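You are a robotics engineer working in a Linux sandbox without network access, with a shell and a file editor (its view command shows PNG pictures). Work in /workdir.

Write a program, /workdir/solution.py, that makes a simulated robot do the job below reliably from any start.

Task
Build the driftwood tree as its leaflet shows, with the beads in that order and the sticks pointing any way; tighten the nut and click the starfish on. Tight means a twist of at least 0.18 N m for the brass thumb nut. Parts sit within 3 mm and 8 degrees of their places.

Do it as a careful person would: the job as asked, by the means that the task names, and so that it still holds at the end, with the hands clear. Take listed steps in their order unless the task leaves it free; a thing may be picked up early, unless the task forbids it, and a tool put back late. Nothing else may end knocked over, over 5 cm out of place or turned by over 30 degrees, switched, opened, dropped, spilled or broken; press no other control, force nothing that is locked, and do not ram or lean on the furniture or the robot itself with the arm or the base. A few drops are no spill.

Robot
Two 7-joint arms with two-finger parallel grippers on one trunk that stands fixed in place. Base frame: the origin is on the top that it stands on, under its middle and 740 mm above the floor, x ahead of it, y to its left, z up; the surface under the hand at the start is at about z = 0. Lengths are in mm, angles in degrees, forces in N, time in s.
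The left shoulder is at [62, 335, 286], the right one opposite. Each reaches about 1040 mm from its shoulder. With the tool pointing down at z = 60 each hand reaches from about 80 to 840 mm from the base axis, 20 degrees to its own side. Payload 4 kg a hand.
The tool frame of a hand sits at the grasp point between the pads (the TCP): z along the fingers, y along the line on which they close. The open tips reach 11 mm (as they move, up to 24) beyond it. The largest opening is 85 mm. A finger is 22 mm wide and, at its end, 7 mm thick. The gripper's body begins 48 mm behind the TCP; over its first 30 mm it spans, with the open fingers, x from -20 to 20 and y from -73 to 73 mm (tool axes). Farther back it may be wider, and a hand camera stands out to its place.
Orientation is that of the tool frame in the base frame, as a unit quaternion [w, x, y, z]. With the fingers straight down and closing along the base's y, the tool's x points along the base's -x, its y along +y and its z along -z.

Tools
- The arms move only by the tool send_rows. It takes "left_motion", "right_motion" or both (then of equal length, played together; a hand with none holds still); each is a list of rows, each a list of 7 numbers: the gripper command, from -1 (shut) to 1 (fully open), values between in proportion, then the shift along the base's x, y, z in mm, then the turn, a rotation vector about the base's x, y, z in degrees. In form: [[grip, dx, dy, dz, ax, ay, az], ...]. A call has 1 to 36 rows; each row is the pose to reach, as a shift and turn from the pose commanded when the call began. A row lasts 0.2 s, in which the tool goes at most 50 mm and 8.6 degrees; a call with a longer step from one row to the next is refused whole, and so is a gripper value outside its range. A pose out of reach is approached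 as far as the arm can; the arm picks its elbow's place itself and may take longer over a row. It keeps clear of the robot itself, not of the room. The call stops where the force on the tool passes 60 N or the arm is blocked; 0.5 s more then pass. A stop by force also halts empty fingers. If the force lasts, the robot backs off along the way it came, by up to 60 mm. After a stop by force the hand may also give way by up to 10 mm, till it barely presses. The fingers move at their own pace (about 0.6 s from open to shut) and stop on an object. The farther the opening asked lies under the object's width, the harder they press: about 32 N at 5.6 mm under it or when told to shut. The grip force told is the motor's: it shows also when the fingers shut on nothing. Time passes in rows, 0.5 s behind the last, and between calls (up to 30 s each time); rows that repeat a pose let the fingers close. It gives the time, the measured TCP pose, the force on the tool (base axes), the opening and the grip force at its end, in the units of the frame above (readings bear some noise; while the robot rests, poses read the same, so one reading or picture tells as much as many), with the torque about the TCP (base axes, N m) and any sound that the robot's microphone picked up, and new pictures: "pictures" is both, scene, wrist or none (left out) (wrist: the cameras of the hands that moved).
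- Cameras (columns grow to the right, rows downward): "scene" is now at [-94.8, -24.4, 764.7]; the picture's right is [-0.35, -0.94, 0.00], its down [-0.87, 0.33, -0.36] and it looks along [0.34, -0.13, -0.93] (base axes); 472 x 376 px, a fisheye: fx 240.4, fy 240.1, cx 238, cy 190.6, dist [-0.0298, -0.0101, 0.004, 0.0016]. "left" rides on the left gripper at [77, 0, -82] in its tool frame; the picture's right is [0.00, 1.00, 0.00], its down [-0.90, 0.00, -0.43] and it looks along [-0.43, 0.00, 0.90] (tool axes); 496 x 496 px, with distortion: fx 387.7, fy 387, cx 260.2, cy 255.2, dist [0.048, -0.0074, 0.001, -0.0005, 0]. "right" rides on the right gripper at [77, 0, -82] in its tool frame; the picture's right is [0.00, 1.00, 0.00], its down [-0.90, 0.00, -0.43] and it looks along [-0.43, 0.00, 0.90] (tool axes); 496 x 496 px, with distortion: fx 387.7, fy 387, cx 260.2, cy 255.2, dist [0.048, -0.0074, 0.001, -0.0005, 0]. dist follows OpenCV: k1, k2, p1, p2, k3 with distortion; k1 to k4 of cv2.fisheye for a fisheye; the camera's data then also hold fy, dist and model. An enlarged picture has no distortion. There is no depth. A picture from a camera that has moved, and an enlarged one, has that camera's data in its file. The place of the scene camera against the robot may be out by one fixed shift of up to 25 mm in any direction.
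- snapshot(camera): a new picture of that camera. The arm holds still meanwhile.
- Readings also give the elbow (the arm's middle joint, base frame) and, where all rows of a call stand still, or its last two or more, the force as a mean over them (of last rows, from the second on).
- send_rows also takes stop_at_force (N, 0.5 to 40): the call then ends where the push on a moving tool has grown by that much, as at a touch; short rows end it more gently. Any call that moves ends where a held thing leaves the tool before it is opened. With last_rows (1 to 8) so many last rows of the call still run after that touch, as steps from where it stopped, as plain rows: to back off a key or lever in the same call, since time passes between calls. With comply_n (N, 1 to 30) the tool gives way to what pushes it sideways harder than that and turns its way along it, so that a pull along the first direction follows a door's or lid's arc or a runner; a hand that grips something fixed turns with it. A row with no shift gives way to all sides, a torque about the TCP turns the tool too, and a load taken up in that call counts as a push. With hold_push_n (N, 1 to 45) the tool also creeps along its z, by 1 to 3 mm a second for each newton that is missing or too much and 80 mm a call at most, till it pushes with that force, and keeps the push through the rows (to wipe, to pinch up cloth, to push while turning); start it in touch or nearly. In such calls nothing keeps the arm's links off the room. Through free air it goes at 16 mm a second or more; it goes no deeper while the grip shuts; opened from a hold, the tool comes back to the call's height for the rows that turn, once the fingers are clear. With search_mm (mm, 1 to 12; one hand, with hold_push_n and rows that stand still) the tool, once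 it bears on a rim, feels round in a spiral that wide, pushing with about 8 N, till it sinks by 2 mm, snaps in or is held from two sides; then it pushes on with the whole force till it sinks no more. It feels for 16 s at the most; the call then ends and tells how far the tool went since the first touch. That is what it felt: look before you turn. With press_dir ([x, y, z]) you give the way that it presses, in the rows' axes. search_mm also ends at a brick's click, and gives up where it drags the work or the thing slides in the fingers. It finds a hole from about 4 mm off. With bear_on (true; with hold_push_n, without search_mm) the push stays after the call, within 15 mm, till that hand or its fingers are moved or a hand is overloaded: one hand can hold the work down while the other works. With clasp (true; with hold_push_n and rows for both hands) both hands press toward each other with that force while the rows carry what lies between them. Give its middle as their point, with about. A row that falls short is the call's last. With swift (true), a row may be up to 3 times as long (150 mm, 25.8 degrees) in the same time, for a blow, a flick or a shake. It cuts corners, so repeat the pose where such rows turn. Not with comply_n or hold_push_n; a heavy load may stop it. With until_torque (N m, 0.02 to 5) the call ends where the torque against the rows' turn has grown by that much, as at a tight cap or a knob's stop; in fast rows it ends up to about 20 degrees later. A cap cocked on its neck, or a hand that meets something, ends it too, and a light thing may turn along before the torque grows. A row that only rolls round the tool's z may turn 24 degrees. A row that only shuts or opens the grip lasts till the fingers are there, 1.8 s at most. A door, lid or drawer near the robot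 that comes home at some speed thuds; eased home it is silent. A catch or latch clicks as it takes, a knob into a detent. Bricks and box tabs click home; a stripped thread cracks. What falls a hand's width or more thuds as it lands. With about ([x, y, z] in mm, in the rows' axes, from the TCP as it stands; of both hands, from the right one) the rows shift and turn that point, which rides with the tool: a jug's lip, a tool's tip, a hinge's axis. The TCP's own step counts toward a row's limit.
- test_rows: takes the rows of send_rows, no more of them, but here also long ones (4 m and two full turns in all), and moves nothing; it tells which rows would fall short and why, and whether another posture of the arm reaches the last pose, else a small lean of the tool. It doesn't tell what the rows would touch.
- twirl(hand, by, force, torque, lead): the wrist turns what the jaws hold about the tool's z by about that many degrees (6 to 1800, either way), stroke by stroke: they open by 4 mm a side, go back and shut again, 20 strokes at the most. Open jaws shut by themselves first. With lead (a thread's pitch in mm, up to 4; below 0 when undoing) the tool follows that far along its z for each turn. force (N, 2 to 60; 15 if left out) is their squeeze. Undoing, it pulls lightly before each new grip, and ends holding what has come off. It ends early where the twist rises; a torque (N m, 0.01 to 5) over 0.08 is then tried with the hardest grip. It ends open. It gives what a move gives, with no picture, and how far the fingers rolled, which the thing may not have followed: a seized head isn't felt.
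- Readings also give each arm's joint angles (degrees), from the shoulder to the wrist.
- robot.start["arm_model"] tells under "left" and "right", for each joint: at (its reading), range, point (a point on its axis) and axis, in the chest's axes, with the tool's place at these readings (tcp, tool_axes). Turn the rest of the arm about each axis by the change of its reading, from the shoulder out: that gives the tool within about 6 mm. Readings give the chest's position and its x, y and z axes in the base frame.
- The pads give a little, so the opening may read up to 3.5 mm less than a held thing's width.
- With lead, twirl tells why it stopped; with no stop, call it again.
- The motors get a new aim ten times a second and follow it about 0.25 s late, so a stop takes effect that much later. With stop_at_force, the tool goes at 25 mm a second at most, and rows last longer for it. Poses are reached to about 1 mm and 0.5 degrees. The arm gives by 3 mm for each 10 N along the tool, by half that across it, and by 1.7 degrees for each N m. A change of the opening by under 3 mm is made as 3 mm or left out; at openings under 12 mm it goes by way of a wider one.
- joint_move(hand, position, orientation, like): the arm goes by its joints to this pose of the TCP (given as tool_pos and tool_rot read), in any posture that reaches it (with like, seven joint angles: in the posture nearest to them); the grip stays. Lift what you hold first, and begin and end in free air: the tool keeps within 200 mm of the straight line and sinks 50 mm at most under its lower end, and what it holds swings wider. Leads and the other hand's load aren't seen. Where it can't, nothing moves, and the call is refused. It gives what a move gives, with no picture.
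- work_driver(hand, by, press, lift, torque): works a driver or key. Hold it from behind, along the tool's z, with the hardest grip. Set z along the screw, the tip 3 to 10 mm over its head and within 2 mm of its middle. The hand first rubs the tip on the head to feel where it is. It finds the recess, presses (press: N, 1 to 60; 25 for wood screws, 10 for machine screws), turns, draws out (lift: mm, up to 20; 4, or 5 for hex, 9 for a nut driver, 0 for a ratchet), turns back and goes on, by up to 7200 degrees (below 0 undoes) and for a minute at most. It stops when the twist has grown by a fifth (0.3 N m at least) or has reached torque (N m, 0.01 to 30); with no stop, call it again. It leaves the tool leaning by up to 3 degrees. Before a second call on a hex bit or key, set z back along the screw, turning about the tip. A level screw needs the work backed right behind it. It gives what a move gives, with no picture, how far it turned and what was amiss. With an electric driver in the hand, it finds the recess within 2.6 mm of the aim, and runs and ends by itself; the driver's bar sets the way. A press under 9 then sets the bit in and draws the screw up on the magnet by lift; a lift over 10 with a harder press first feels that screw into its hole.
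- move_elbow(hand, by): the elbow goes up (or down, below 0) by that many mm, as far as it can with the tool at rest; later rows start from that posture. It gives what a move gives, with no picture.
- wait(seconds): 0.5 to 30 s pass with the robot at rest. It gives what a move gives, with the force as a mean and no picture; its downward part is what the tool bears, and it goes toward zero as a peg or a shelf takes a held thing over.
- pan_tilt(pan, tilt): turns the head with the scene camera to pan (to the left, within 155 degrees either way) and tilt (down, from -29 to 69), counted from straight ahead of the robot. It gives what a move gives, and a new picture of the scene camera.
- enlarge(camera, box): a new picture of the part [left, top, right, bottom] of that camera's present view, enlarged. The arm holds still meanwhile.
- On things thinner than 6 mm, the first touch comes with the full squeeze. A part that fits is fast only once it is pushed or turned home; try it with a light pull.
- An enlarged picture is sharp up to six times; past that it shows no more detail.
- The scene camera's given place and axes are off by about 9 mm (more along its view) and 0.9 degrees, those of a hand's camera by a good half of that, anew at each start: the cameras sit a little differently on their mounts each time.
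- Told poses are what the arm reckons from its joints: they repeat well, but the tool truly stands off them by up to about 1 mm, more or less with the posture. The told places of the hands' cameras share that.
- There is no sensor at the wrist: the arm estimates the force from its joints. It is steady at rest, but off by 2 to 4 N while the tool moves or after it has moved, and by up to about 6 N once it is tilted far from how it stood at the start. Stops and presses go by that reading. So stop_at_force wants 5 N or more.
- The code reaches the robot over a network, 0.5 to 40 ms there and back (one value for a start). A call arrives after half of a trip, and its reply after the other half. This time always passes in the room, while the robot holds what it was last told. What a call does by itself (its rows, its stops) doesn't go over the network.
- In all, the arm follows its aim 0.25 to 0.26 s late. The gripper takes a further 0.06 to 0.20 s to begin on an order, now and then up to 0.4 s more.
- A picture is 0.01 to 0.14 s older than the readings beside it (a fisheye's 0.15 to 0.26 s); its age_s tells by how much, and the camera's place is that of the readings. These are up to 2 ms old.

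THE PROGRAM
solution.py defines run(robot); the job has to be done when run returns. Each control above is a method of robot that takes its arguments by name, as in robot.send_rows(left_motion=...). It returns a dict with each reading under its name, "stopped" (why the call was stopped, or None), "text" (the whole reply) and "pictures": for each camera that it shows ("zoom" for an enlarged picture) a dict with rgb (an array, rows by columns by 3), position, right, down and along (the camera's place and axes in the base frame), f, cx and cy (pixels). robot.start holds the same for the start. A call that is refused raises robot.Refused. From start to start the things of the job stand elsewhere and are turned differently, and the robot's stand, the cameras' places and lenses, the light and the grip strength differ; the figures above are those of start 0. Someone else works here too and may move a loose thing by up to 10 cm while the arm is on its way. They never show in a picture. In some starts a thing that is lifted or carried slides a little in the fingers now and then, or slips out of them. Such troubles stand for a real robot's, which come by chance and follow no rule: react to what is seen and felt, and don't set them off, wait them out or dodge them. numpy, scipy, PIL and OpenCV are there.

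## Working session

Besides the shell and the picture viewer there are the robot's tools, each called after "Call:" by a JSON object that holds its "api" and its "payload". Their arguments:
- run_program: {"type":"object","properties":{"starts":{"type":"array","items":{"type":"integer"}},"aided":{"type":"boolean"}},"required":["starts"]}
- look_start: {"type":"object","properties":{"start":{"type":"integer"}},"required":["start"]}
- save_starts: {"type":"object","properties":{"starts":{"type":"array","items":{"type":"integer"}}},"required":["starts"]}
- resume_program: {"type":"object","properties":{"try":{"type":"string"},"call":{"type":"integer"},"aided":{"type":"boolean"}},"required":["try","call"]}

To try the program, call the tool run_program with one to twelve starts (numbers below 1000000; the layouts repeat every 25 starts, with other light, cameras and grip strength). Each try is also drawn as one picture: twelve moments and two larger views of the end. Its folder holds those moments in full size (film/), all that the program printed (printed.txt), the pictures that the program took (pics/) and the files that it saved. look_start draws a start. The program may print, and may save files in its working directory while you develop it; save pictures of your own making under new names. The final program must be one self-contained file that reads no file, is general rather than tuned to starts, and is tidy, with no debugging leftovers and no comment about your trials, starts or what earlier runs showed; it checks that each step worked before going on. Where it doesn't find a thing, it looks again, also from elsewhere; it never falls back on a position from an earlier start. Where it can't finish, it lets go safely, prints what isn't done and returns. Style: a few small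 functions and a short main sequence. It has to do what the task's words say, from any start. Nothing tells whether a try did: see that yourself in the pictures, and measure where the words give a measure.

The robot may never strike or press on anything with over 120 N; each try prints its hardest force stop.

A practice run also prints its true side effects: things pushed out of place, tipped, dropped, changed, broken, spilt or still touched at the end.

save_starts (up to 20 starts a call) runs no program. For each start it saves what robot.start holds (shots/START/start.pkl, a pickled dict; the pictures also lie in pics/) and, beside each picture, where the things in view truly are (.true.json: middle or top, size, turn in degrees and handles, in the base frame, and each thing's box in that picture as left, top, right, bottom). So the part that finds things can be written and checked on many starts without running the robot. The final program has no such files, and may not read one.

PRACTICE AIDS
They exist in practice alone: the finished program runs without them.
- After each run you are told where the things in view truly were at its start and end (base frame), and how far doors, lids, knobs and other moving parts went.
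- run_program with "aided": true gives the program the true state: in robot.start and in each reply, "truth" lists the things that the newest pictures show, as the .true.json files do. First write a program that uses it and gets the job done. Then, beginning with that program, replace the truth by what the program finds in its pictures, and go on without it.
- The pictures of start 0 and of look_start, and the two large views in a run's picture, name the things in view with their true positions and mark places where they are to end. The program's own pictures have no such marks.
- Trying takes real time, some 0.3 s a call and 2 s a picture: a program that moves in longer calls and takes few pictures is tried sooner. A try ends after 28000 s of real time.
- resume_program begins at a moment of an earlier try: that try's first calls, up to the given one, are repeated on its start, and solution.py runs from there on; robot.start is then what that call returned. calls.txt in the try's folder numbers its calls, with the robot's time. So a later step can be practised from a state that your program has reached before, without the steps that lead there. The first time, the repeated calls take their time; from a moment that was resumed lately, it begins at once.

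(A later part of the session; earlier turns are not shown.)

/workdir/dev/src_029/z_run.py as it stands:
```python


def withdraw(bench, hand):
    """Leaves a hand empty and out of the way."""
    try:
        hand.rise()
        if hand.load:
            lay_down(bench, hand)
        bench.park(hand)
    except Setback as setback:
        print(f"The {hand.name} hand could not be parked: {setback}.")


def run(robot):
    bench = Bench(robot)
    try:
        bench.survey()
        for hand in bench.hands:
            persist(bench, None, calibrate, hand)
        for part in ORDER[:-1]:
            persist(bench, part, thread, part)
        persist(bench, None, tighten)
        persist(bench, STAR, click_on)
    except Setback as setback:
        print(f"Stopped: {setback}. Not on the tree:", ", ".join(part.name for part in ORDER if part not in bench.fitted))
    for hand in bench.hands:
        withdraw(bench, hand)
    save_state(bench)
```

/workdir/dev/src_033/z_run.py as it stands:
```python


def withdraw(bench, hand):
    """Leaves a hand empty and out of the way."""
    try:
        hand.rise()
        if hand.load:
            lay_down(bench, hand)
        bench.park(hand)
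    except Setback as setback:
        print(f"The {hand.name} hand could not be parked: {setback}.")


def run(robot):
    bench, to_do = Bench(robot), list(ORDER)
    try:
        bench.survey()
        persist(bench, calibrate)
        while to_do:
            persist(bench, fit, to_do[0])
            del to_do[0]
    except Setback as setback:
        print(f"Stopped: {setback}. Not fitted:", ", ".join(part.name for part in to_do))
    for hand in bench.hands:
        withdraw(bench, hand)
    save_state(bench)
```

```bash
cd /workdir; cat dev/src/g_bench.py; cat dev/wrap.py dev/build.sh dev/x.sh dev/e_star.py
```

```text
# ---------------------------------------------------------------- the bench

ORDER = [part for pair in zip(STICKS, BEADS + [NUT]) for part in pair] + [STAR]
LOOKOUTS = np.array([[230, 330], [200, 120], [430, 70], [430, 320], [380, 560]])
ROUND, TILTS = np.arange(0, 360, 15), np.arange(-22, THREAD_TILT + 1, 9)
Load = namedtuple("Load", "part point skew origin")  # skew: the hand's heading less the part's


class Bench:
    """The two hands, and what is known of the things on the table."""

    def __init__(self, robot):
        self.hands = [Hand(robot, "left"), Hand(robot, "right")]
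        self.dice = np.random.default_rng(0)
        self.fitted, self.loose, self.foot = {}, {}, None
        self.views, self.scenery, self.fixtures, self.edge = [], ROBOT, None, None
        self.tried, self.misses = [], 0

    def park(self, hand):
        if not hand.parked:
            rest = find_stance(hand, ROBOT, np.array([330, hand.side * 560, 460]), [hand.side * 20], 25)
            hand.swing(rest.top, self.scenery + self.tree())
            hand.parked = True

    def go(self, stance):
        """Takes one hand to the top of a stance, with the other out of its way."""
        if stance.cost == np.inf:
            raise Setback("no arm finds a free way there")
        self.park(self.hands[stance.hand is self.hands[0]])
        self.tried.append(stance)
        stance.hand.parked = False
        stance.hand.swing(stance.top, self.scenery + self.tree())
        return stance.hand

    def tour(self, hand, shift):
        """Views straight down from high above a hand's half of the table."""
        hand.set_opening(85)
        for xy in (LOOKOUTS + shift) * [1, hand.side]:
            stance = find_stance(hand, ROBOT, at_height(xy, 450), hand.side * np.array([-20, 20]), 25, bias=[0, 0.5])
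            if stance.cost < np.inf:
                self.views.append((hand, self.go(stance).look()))
        hand.tint = table_tint([view.picture for taker, view in self.views if taker is hand])

    def survey(self):
        """Looks over the table, from other places too while something is missing."""
        self.views = []
        for shift in (0, 1, 1):
            for hand in self.hands:
                self.tour(hand, shift * self.dice.uniform(-60, 80, 2))
            if self.take_stock():
                return
        if not self.foot:
            raise Setback("the stone foot is not in sight")

    def take_stock(self):
        """Places the foot, the loose parts and all else from the views; tells whether nothing is missing."""
        views = [view.adjust(hand.tint, hand.mount) for hand, view in self.views]
        sights = [(apart(place.xy, view.origin[:2]) + 500 * doubt, part, place)
                  for view in views for part, place, doubt in find_parts(view, view.origin[:2], 400, 1.25)]
        found = {}
        for _, part, place in sorted(sights, key=lambda sight: sight[0]):
            if all(apart(place.xy, other.xy) > 20 for other in found.values()) and part is not SOME_STICK:
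                found.setdefault(part, place)
        self.loose.update((part, place) for part, place in found.items() if part not in self.fitted)
        foot = find_foot(views)
        if not (foot and self.foot and apart(foot.xy, self.foot.xy) < 8):
            self.foot = foot
        missing = [part for part in ORDER if part not in self.loose and part not in self.fitted]
        if missing and self.fixtures:
            stray = find_stray(views, missing[0], self.fixtures + self.tree() + self.outlines())
            if stray:
                self.loose[missing.pop(0)] = stray
        self.map_scenery(views)
        return bool(self.foot) and not missing

    def map_scenery(self, views):
        """Takes whatever else covers the table as in the way; the larger, the taller."""
        top, covered = map_table(views)
        slopes = [Block(corners(*leaflet, LEAFLET_DEPTH * (1 - k / 10), LEAFLET_WIDTH), LEAFLET_TOP * (k + 1) / 10)
                  for leaflet in find_leaflets(views, covered) for k in range(10)]
        for known in ROBOT + slopes + self.tree() + self.outlines():
            covered &= known.distance > (45 if known in ROBOT else 18)
        labels, _ = ndimage.label(covered)
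        large = (np.bincount(labels.ravel()) * MAP_STEP ** 2 > 150 ** 2)[labels]
        self.scenery = ROBOT + slopes + [Block(covered, 90), Block(covered & large, LEAFLET_TOP)]
        self.edge = Block(~top, 0)

    def seat(self):
        """The height at which the next part is to rest."""
        return COLLAR_TOP + sum(part.height for part in self.fitted)

    def tree(self):
        if not self.foot:
            return []
        tops = COLLAR_TOP + np.cumsum([part.height for part in self.fitted])
        return [Block(corners(*self.foot, FOOT_SIDE, FOOT_SIDE), FOOT_TOP), post(self.foot.xy, 14, ROD_TOP)] + [
            Block(corners(self.foot.xy, heading, part.length, part.width + part.length / 12), top, top - part.height)
            for (part, heading), top in zip(self.fitted.items(), tops)]

    def outlines(self, but=None):
        return [Block(corners(*place, part.length, part.width), part.height)
                for part, place in self.loose.items() if part is not but]

    def around(self, part):
        """All that is in the way of handling a part."""
        return self.scenery + self.outlines(but=part) + self.tree()


# ---- dev wrapper
import pickle as _pk, traceback as _tb, sys as _sys, time as _time
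QUIET=globals().get("QUIET",False); _LOG=[]; _OUT=open('dev.txt','w')
np.set_printoptions(suppress=True,linewidth=300)
def dbg(*a): _OUT.write(' '.join(str(np.round(x,1)) if isinstance(x,(float,np.ndarray)) else str(x) for x in a)+'\n'); _OUT.flush()
_N=[0]
def _chain():
    f=_sys._getframe(2); n=[]
    while f and len(n)<5:
        if f.f_code.co_name not in('do','send','_do','_look','_run','run','<module>','<listcomp>'): n.append(f.f_code.co_name)
        if f.f_code.co_name=='_run': break
        f=f.f_back
    return '<'.join(n)
_do0=Hand.do
def _do(self,control,**k):
    _N[0]+=1; r0=[None]; note=self.note
    def n2(r): r0[0]=r; note(r)
    self.note=n2
    try: return _do0(self,control,**k)
    finally:
        del self.note; r=r0[0]
        if r is None: dbg(_N[0],_chain(),'REFUSED')
        else:
            ex=[l for l in r['text'].split('\n') if not l.startswith(('left_','right_','time','chest','head')) and 'joints allow' not in l]
            dbg(_N[0],self.name[0],_chain(),'t',r['time'],self.position,'w',float(self.opening),'F',self.force,'q',np.round(self.joints).astype(int),' | '.join(ex)[:400])
Hand.do=_do
_look0=Hand.look
def _look(self,*a):
    _N[0]+=1; v=_look0(self,*a)
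    _LOG.append(dict(n=_N[0],tag=_chain(),hand=self.name,picture=v.picture,pose=v.pose,opening=v.opening,tint=self.tint,mount=self.mount.copy(),args=a,load=None if self.load is None else (self.load.part.name,self.load.origin.tilt,self.load.point)))
    return v
Hand.look=_look
_go0=Bench.go
def _go(self,st):
    dbg('   stance',st.hand.name,'cost',float(st.cost),'head',float(st.heading),'tilt',st.tilt,st.position,np.round(st.top.joints).astype(int)); return _go0(self,st)
Bench.go=_go
_init0=Setback.__init__
def _init(self,*a): _init0(self,*a); dbg('   SETBACK',*a); (_N[0]<0 or not QUIET) and print(_N[0],*a)
Setback.__init__=_init
def save_state(b):
    _pk.dump(dict(hands=[(h.tint,h.mount) for h in b.hands],fitted={p.name:v for p,v in b.fitted.items()},loose={p.name:tuple(v) for p,v in b.loose.items()},foot=tuple(b.foot),
       scenery=[(k.distance==0,k.top) for k in b.scenery],edge=b.edge.distance==0,nrobot=len(ROBOT),fixtures=[(k.distance==0,k.top) for k in (b.fixtures or [])[len(ROBOT):]]),open('state.pkl','wb'))
_real_run=run
def _run(robot):
    try: _real_run(robot)
    except Exception: print(_tb.format_exc()[-250:]); dbg(_tb.format_exc())
    finally: _pk.dump(_LOG,open('log.pkl','wb'))
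run=_run
#!/bin/bash
cd /workdir
cat dev/src/*.py > solution.py
[ "$1" = dev ] && cat $2 dev/wrap.py >> solution.py
python3 -m py_compile solution.py && wc -l solution.py
#!/bin/bash
# x.sh extra.py RUN : dev build with RUN's state.pkl embedded
cd /workdir
python3 - "$1" "$2" <<'P'
import sys,zlib,base64
b=base64.b64encode(zlib.compress(open(f'runs/{sys.argv[2]}/state.pkl','rb').read())).decode()
open('/tmp/x.py','w').write(f'''
_S="{b}"
def load_state(robot):
    import zlib,base64,pickle
    s=pickle.loads(zlib.decompress(base64.b64decode(_S))); P={{p.name:p for p in ORDER}}
    if 'left' not in robot.start.get('pictures',{{}}) or 'right' not in robot.start['pictures']:
        robot.start['pictures']={{n:robot.snapshot(camera=n)['pictures'][n] for n in ('left','right')}}
    b=Bench(robot)
    for h,(t,m) in zip(b.hands,s['hands']):
        h.tint,h.mount=t,m
        if h.opening<70: h.grip=h.opening/42.5-1
    b.fitted={{P[k]:v for k,v in s['fitted'].items()}}; b.loose={{P[k]:Place(*v) for k,v in s['loose'].items()}}; b.foot=Place(*s['foot'])
    b.scenery=ROBOT+[Block(m,t) for m,t in s['scenery'][s.get('nrobot',3):]]; b.edge=Block(s['edge'],0); b.fixtures=ROBOT+[Block(m,t) for m,t in s['fixtures']] if 'fixtures' in s else b.scenery+[b.edge]
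    return b
'''+open(sys.argv[1]).read())
P
dev/build.sh dev /tmp/x.py
def run(robot):
    b=load_state(robot); b.loose.pop(STAR,None); b.fitted.pop(STAR,None)
    for h in b.hands: h.rise()
    recover(b,STAR)
    try: persist(b,fit,STAR)
    except Setback as e: print('Stopped',e)
    persist(b,withdraw); save_state(b)
```

```bash
cd /workdir; cat dev/src/h_steps.py dev/src/z_run.py
```

```text
# ---------------------------------------------------------------- choosing a way

def cheapest(stances):
    return min(stances, key=lambda stance: stance.cost)


def ready_hold(part):
    """The tilt at which a part is picked for the rod, the tilt there, and its hole's mouth in the tool frame."""
    tilt = 0 if part is NUT else THREAD_TILT
    if part is STAR:
        return tilt, tilt - STAR_LEAN, grasp_point(part, tilt) + STAR_MOUTH @ attitude(0, tilt)
    return tilt, tilt, grasp_point(part, tilt)


def swerves(bench, xy):
    """Where a hand may come down on its way to a place: above it, or farther from a shoulder or the tree."""
    aways = xy - np.array([bench.foot.xy, SHOULDER[:2] * [1, np.sign(xy[1])]])
    return [np.zeros(2)] + [200 * normalise(away) - away for away, near in zip(aways, (130, 180)) if apart(away, 0) < near]


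def table_stance(bench, hand, blocks, part, place, tilt, bias=0):
    """How a hand best takes a part from a place on the table, or lays it there."""
    headings = np.add(place.heading, [0] if part is STAR else [0, 180] if part in STICKS else ROUND)
    return cheapest(find_stance(hand, blocks, at_height(place.xy, 0), headings, tilt, grasp_point(part, tilt),
                                (85, part.width + PLAY), bias + swerve.any() / 2, swerve) for swerve in swerves(bench, place.xy))


def rod_stance(bench, hand, part):
    """A way onto the rod that leaves room to get at the parts still on the table."""
    blocks, seat = bench.scenery + bench.outlines(but=part), at_height(bench.foot.xy, bench.seat())
    bias, spines = penalty(room_for(blocks, part, seat, ROUND), 10), spine(part, seat, ROUND)[..., :2]
    for other, place in bench.loose.items():
        if other is not part:
            bias += np.exp((90 - apart(spines, place.xy).min(axis=1)) / 25)
    return find_stance(hand, blocks, seat, ROUND, *ready_hold(part)[1:], [part.width + PLAY] * 2, bias)


def pick_stance(bench, blocks, part, place, onward):
    """The best grip from which the same hand goes on to one of the onward stances."""
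    return cheapest(table_stance(bench, s.hand, blocks, part, place, ready_hold(part)[0], s.cost) for s in onward)


def lay_stance(bench, hand):
    """A way to a free spot from which the held part can be taken to the rod."""
    part, _, skew, origin = hand.load
    blocks, onward = bench.around(part), [rod_stance(bench, h, part) for h in bench.hands]
    spots = np.mgrid[170:580:30, -700:450:30, 0:1].reshape(3, -1).T
    room = room_for(blocks + [bench.edge], part, spots[:, None], ROUND)
    lays = []
    for index in np.argsort(-np.minimum(room, 45) + bench.dice.uniform(0, 25, room.shape), axis=None)[:500]:
        spot, heading = np.unravel_index(index, room.shape)
        place = Place(spots[spot, :2], ROUND[heading])
        bias = penalty(room[spot, heading], 15) + min(pick_stance(bench, blocks, part, place, onward).cost, 50)
        lays.append(table_stance(bench, hand, blocks, part, Place(place.xy, place.heading + skew), origin.tilt, bias))
        if len(lays) > 80 and cheapest(lays).cost < cheapest(onward).cost + 4:
            break
    return cheapest(lays)


def detour_stance(bench, blocks, part):
    """The best grip of all, whatever may follow."""
    xy, heading = bench.loose[part]
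    return cheapest(table_stance(bench, hand, blocks, part, Place(xy, heading + skew), tilt, tilt < 0)
                    for hand, skew, tilt in product(bench.hands, (0, 180), TILTS))


def nudge_stance(bench, part):
    """A way down beside a part from which the shut fingers push it to where it has room, and that push."""
    (xy, heading), blocks, tip = bench.loose[part], bench.around(part), finger_reach(0) * UP
    options = []
    for slant, hand, tilt, swerve in product(ROUND[::2], bench.hands, TILTS[::2], swerves(bench, xy)):
        way, (along, across) = unit(heading + slant), abs(unit(slant)) + 1e-6
        edge = min(part.length / 2 / along, part.width / 2 / across)
        start, push = at_height(xy - (edge + 18) * way, 3 + abs(tilt) / 6), at_height(65 * way, 0)
        bias = along + min(penalty(room_for(blocks + [bench.edge], part, at_height(xy + 55 * way, 0), heading), 15), 8)
        stance = find_stance(hand, blocks, start, ROUND[::2], tilt, tip, (0, 0), bias, swerve)
        gap = hand_gap(blocks, hand_spheres(0), stance.position + np.outer([0.5, 1], push), stance.top.axes).min()
        options.append((stance._replace(cost=stance.cost + penalty(gap + 8, 8)), push))
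    return min(options, key=lambda option: option[0].cost)


# ---------------------------------------------------------------- the steps

PLAY = 14     # how much wider than a part the fingers come to it and leave it
TWIST = 0.25  # N m; well over what counts as tight, and short of where the fingers slip
HOLE_RINGS, NUT_RINGS = (3.6, 4.6), (3.1, 13.3)


def sight_rod(hand, xy, half):
    view = hand.look(at_height(xy, ROD_TOP), half + 8)
    tip = find_rod_tip(view, xy, half)
    if tip is None:
        raise Setback("the rod's tip is not where it was")
    return view, tip


def circle_rod(bench, hand):
    """Sights of the rod's tip from far and near, on sides as unlike as the hand can reach."""
    xy, sights, bias = bench.foot.xy, [], np.zeros(len(ROUND))
    for aside in (32, -32, 32):
        stance = cheapest(find_stance(hand, bench.scenery, at_height(xy, ROD_TOP + 45), ROUND, tilt,
                                      np.array([0, aside, 0]), bias=bias + tilt / 40) for tilt in (0, 45))
        if stance.cost < 8:
            bias += 4 * np.exp(-(wrap(ROUND - stance.heading) / 70) ** 2)
            sights.append(sight_rod(bench.go(stance), xy, 24))
            hand.move(stance.position)
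            sights.append(sight_rod(hand, sights[-1][1], 18))
    return sights


def fit_mount(sights, xy, doubt):
    """The camera's shift and turn under which all sights of the rod's tip agree, and that place near xy."""
    pixels, usual = [view.pixel(at_height(tip, ROD_TOP - 1)) for view, tip in sights], np.r_[np.zeros(6), xy]

    def misses(guess):
        tip = at_height(guess[6:], ROD_TOP - 1)
        views = [view.adjust(view.tint[:2], guess[:6]) for view, _ in sights]
        off = [(v.pixel(tip) - pixel) * apart(tip, v.origin) / v.picture["f"] for v, pixel in zip(views, pixels)]
        return np.r_[(guess - usual) / [4, 4, 8, 0.5, 0.5, 0.5, doubt, doubt], np.ravel(off) / 0.3]

    solution = least_squares(misses, usual, loss="soft_l1")
    dbg("   mount", solution.x, solution.fun[6:] * 0.3)
    if abs(solution.fun[6:]).max() > 7:
        raise Setback("the sights of the rod's tip disagree")
    return solution.x[:6], solution.x[6:]


def calibrate(bench):
    """Finds how the hand cameras sit; the nearer hand goes first, and places the rod for the other."""
    for hand, doubt in zip(sorted(bench.hands, key=lambda h: -h.side * bench.foot.xy[1]), (20, 1)):
        hand.mount, xy = fit_mount(circle_rod(bench, hand), bench.foot.xy, doubt)
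        bench.foot = Place(xy, bench.foot.heading)
    bench.take_stock()
    bench.fixtures = bench.scenery + [bench.edge]


def sight_part(hand, part, place):
    """A part's place from a close look."""
    finds = find_parts(hand.look(), place.xy, part.length / 2 + 45, 0.7)
    for named, found, _ in finds:
        if (named is part or named is SOME_STICK and part in STICKS) and apart(found.xy, place.xy) < 16:
            swing = wrap(found.heading - place.heading, 180) if part.length > part.width else 0
            if abs(swing) < 12:
                return found.xy, swing
    raise Setback("it is not where it was")


def pick(bench, part, stance):
    hand, place, heading = bench.go(stance), bench.loose[part], stance.heading
    point, swerve = grasp_point(part, stance.tilt), hand.shaft - stance.position[:2]
    hand.set_opening(85)
    for height in (KNEE, 45):
        axes = attitude(heading, stance.tilt)
        hand.move(at_height(place.xy + swerve * height / KNEE, height) - axes @ point, axes)
        xy, swing = sight_part(hand, part, place)
        place, heading = Place(xy, place.heading + swing), heading + swing
    axes = attitude(heading, stance.tilt)
    hand.set_opening(part.width + PLAY)
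    hand.move(at_height(place.xy, part.height + 6) - axes @ point, axes)
    if hand.lower(at_height(place.xy, 0) - axes @ point, 8) > 3:
        raise Setback("the fingers met something")
    hand.set_opening(0)
    if abs(hand.opening - part.width + 2) > 5:
        raise Setback("the fingers did not close on it")
    hand.load, bench.misses = Load(part, point, heading - place.heading, stance._replace(position=hand.aim[0])), 0
    del bench.loose[part]
    hand.rise()


def come_down(bench, stance, height):
    """Takes a hand to a height above a stance on the table, round its swerve if it has one."""
    hand = bench.go(stance)
    if apart(hand.shaft, stance.position[:2]) > 8:
        hand.move(at_height(hand.shaft, stance.position[2] + KNEE))
    hand.move(stance.position + height * UP)
    return hand


def lay_down(bench, stance):
    hand = come_down(bench, stance, 22)
    part, point, skew, _ = hand.load
    hand.lower(stance.position, 7)
    hand.let_go(PLAY)
    bench.loose[part] = Place((hand.position + hand.axes @ point)[:2], stance.heading - skew)
    hand.rise()


def nudge(bench, part):
    """Sweeps the shut fingers through a part's place: high, to tip it flat, then low, to shift it."""
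    stance, push = nudge_stance(bench, part)
    stance.hand.set_opening(0)
    hand = come_down(bench, stance, 30)
    for start in (stance.position + 17 * UP, stance.position):
        if hand.lower(start, 8) < 3:
            hand.lower(start + push, 8)
            hand.move(start)
    hand.rise()


def fetch(bench, part):
    """Picks a part up ready for the rod; one that lies badly for that is first laid elsewhere."""
    if part not in bench.loose:
        raise Setback("it is not in sight")
    bench.misses += 1
    if bench.misses > 2 and bench.misses % 2:
        nudge(bench, part)
        raise Setback("it cannot be gripped as it lies")
    blocks, onward = bench.around(part), [rod_stance(bench, hand, part) for hand in bench.hands]
    stance = pick_stance(bench, blocks, part, bench.loose[part], onward)
    if not stance.cost < cheapest(onward).cost + 3:
        detour = detour_stance(bench, blocks, part)
        pick(bench, part, detour)
        lay_down(bench, lay_stance(bench, detour.hand))
        stance = pick_stance(bench, blocks, part, bench.loose[part], onward)
    pick(bench, part, stance)
    return stance.hand


def find_hole(hand):
    """The mouth of the held part's hole in the tool frame, from a look between the fingers."""
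    part, point, _, _ = hand.load
    top = hand.position + hand.axes @ point + (part.height - 0.5) * UP
    hole = find_rings(hand.look(top, 18), top, NUT_RINGS if part is NUT else HOLE_RINGS)
    if hole is None:
        raise Setback("its hole is not in sight between the fingers")
    dbg("   hole off", (hole - top[:2]) @ unit(bearing(hand.axes[:, 1]) - 90), (hole - top[:2]) @ hand.axes[:2, 1])
    return point + at_height(hole - top[:2], 0) @ hand.axes


def locate_rod(bench, stance):
    """Takes a hand beside the rod, and measures where the rod's tip is; a look from the side only checks that."""
    ahead, aside = unit(stance.heading), unit(stance.heading + 90)
    shift = at_height(-36 * ahead - 26 * aside, 15) if stance.tilt >= 0 else at_height(-30 * ahead, 45)
    bench.go(stance).move(stance.position + shift + (ROD_TOP - bench.seat()) * UP)
    tip = sight_rod(stance.hand, bench.foot.xy, 14)[1]
    dbg("   rod off", ahead @ (tip - bench.foot.xy), aside @ (tip - bench.foot.xy))
    if stance.tilt >= 0 or abs(aside @ (tip - bench.foot.xy)) > 4:
        bench.foot = Place(tip, bench.foot.heading)


def start_on_rod(bench, hand, mouth):
    """Feeds a held part's hole over the rod's tip; gives the TCP's place for the mouth at height 0."""
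    bottom = at_height(bench.foot.xy, 0) - hand.aim[1] @ mouth
    for height in (20, 5):
        hand.move(bottom + (ROD_TOP + height) * UP)
    if hand.lower(bottom + (ROD_TOP - 7) * UP, 9) > 3:
        hand.send(np.zeros((1, 6)), hold_push_n=8, search_mm=3, press_dir=[0, 0, -1])
        bottom = at_height(hand.position, bottom[2])
    if hand.position[2] - bottom[2] > ROD_TOP - 4:
        raise Setback("its hole missed the rod")
    return bottom


def thread(bench, part):
    """Takes a part down the rod as far as it slides."""
    hand = fetch(bench, part)
    stance = rod_stance(bench, hand, part)
    locate_rod(bench, stance)
    bottom = start_on_rod(bench, hand, ready_hold(part)[2] if part is STAR else find_hole(hand))
    rest = THREAD_START if part is NUT else bench.seat()
    if hand.position[2] - bottom[2] > rest + 3:
        hand.lower(bottom + (rest + 0.5) * UP, 7 if part is STAR else 12)
    hand.let_go(2 * PLAY)
    hand.move(hand.aim[0] - (part.height + 10) * hand.axes[:, 2])
    hand.rise()
    if not tops_the_tree(bench, hand, part):
        raise Setback("it is not seen on the tree")
    bench.fitted[part] = stance.heading


def tops_the_tree(bench, hand, part):
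    """Whether a hand above the tree sees the part, rather than the one before it, round the rod."""
    top = at_height(bench.foot.xy, STAR_TOP - 27 if part is STAR else bench.seat() + part.height - 1)
    patch = Patch(hand.look(top, 40), top, 12, 0.5)
    tints = patch.sample(patch.tint, top[:2] + np.vstack([radius * RING for radius in range(5, 11)]))
    beneath = [COLLAR, *(other.tint for other in bench.fitted)][-1]
    nearest = np.argmin([apart(tints, tint) for tint in (TABLE, part.tint, beneath, BRASS)], axis=0)
    dbg("   top share", part.name, float(100 * np.mean(nearest == 1)))
    return np.mean(nearest == 1) > (0.55 if part in STICKS else 0.25)


def come_over(bench, height, opening):
    """Brings the handier hand, pointing down, high over the rod to work at a height there."""
    target = at_height(bench.foot.xy, height)
    hand = bench.go(cheapest(find_stance(hand, bench.scenery, target, ROUND, 0) for hand in bench.hands))
    hand.set_opening(opening)
    return hand


def tighten(bench):
    """Runs the nut down its thread and tightens it."""
    top, height = at_height(bench.foot.xy, bench.seat() + 3), THREAD_START + finger_reach(NUT.width)
    hand = come_over(bench, height, NUT.width + PLAY)
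    hand.move(at_height(top[:2] - 50 * unit(bench.tried[-1].heading), height + 60))
    xy = find_rings(hand.look(top, 28), top, NUT_RINGS[1:])
    if xy is None:
        raise Setback("the nut is not in sight on the rod")
    dbg("   nut off", xy - bench.foot.xy)
    bench.foot = Place(xy, bench.foot.heading)
    hand.move(at_height(xy, height + 30))
    for _ in range(8):
        if hand.lower(at_height(xy, height), 9) > 3:
            raise Setback("the fingers met something")
        if "torque asked for" in hand.twirl(720, TWIST):
            break
    else:
        raise Setback("the nut does not come tight")
    hand.twirl(60, TWIST + 0.05)
    hand.rise()


def click_on(bench):
    """Presses the starfish home with the shut fingers, a little harder each time, till it clicks."""
    top = at_height(bench.foot.xy, STAR_TOP + finger_reach(0))
    hand = come_over(bench, top[2], 0)
    hand.move(top + 12 * UP)
    for force in (18, 26, 34):
        hand.lower(top - 20 * UP, force)
        if any("snap" in listener.heard for listener in bench.hands):
            return hand.rise()
    raise Setback("the starfish does not click")


def fit(bench, part):
    """Puts a part on the tree, and makes the nut and the starfish fast."""
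    if part not in bench.fitted:
        thread(bench, part)
    if part is NUT:
        tighten(bench)
    if part is STAR:
        click_on(bench)


def free_hands(bench):
    """Leaves both hands empty, at travel height."""
    for hand in bench.hands:
        if hand.load:
            stuck = apart(hand.shaft, hand.load.origin.top.position[:2]) < 1
            lay_down(bench, hand.load.origin if stuck else lay_stance(bench, hand))
        elif not hand.parked:
            hand.let_go(PLAY)
            hand.rise()


def recover(bench, part=None):
    """Frees the hands and finds everything anew, the part in work too."""
    bench.fitted.pop(part, None)
    free_hands(bench)
    bench.loose.pop(part, None)
    bench.survey()
    if part is STAR or part and part not in bench.loose:
        if tops_the_tree(bench, come_over(bench, STAR_TOP, 85), part):
            bench.fitted[part] = bench.tried[-1].heading
            bench.loose.pop(part, None)


def persist(bench, step, *part):
    """Does a step, and after a setback looks round and tries again another way."""
    for hand in bench.hands:
        hand.shunned.clear()
    for attempt in range(12):
        try:
            if attempt:
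                recover(bench, *part)
            return step(bench, *part)
        except Setback as setback:
            trouble = setback
            for stance in bench.tried[-2:]:
                stance.hand.shunned.append(stance)
    raise trouble


def withdraw(bench):
    """Leaves the hands empty and out of the way."""
    free_hands(bench)
    for hand in bench.hands:
        bench.park(hand)


def run(robot):
    bench, to_do = Bench(robot), list(ORDER)
    try:
        persist(bench, Bench.survey)
        persist(bench, calibrate)
        while to_do:
            persist(bench, fit, to_do[0])
            del to_do[0]
    except Setback as setback:
        print(f"Stopped: {setback}. Not fitted:", ", ".join(part.name for part in to_do))
    try:
        persist(bench, withdraw)
    except Setback as setback:
        print(f"The hands are not parked: {setback}.")
    save_state(bench)
```

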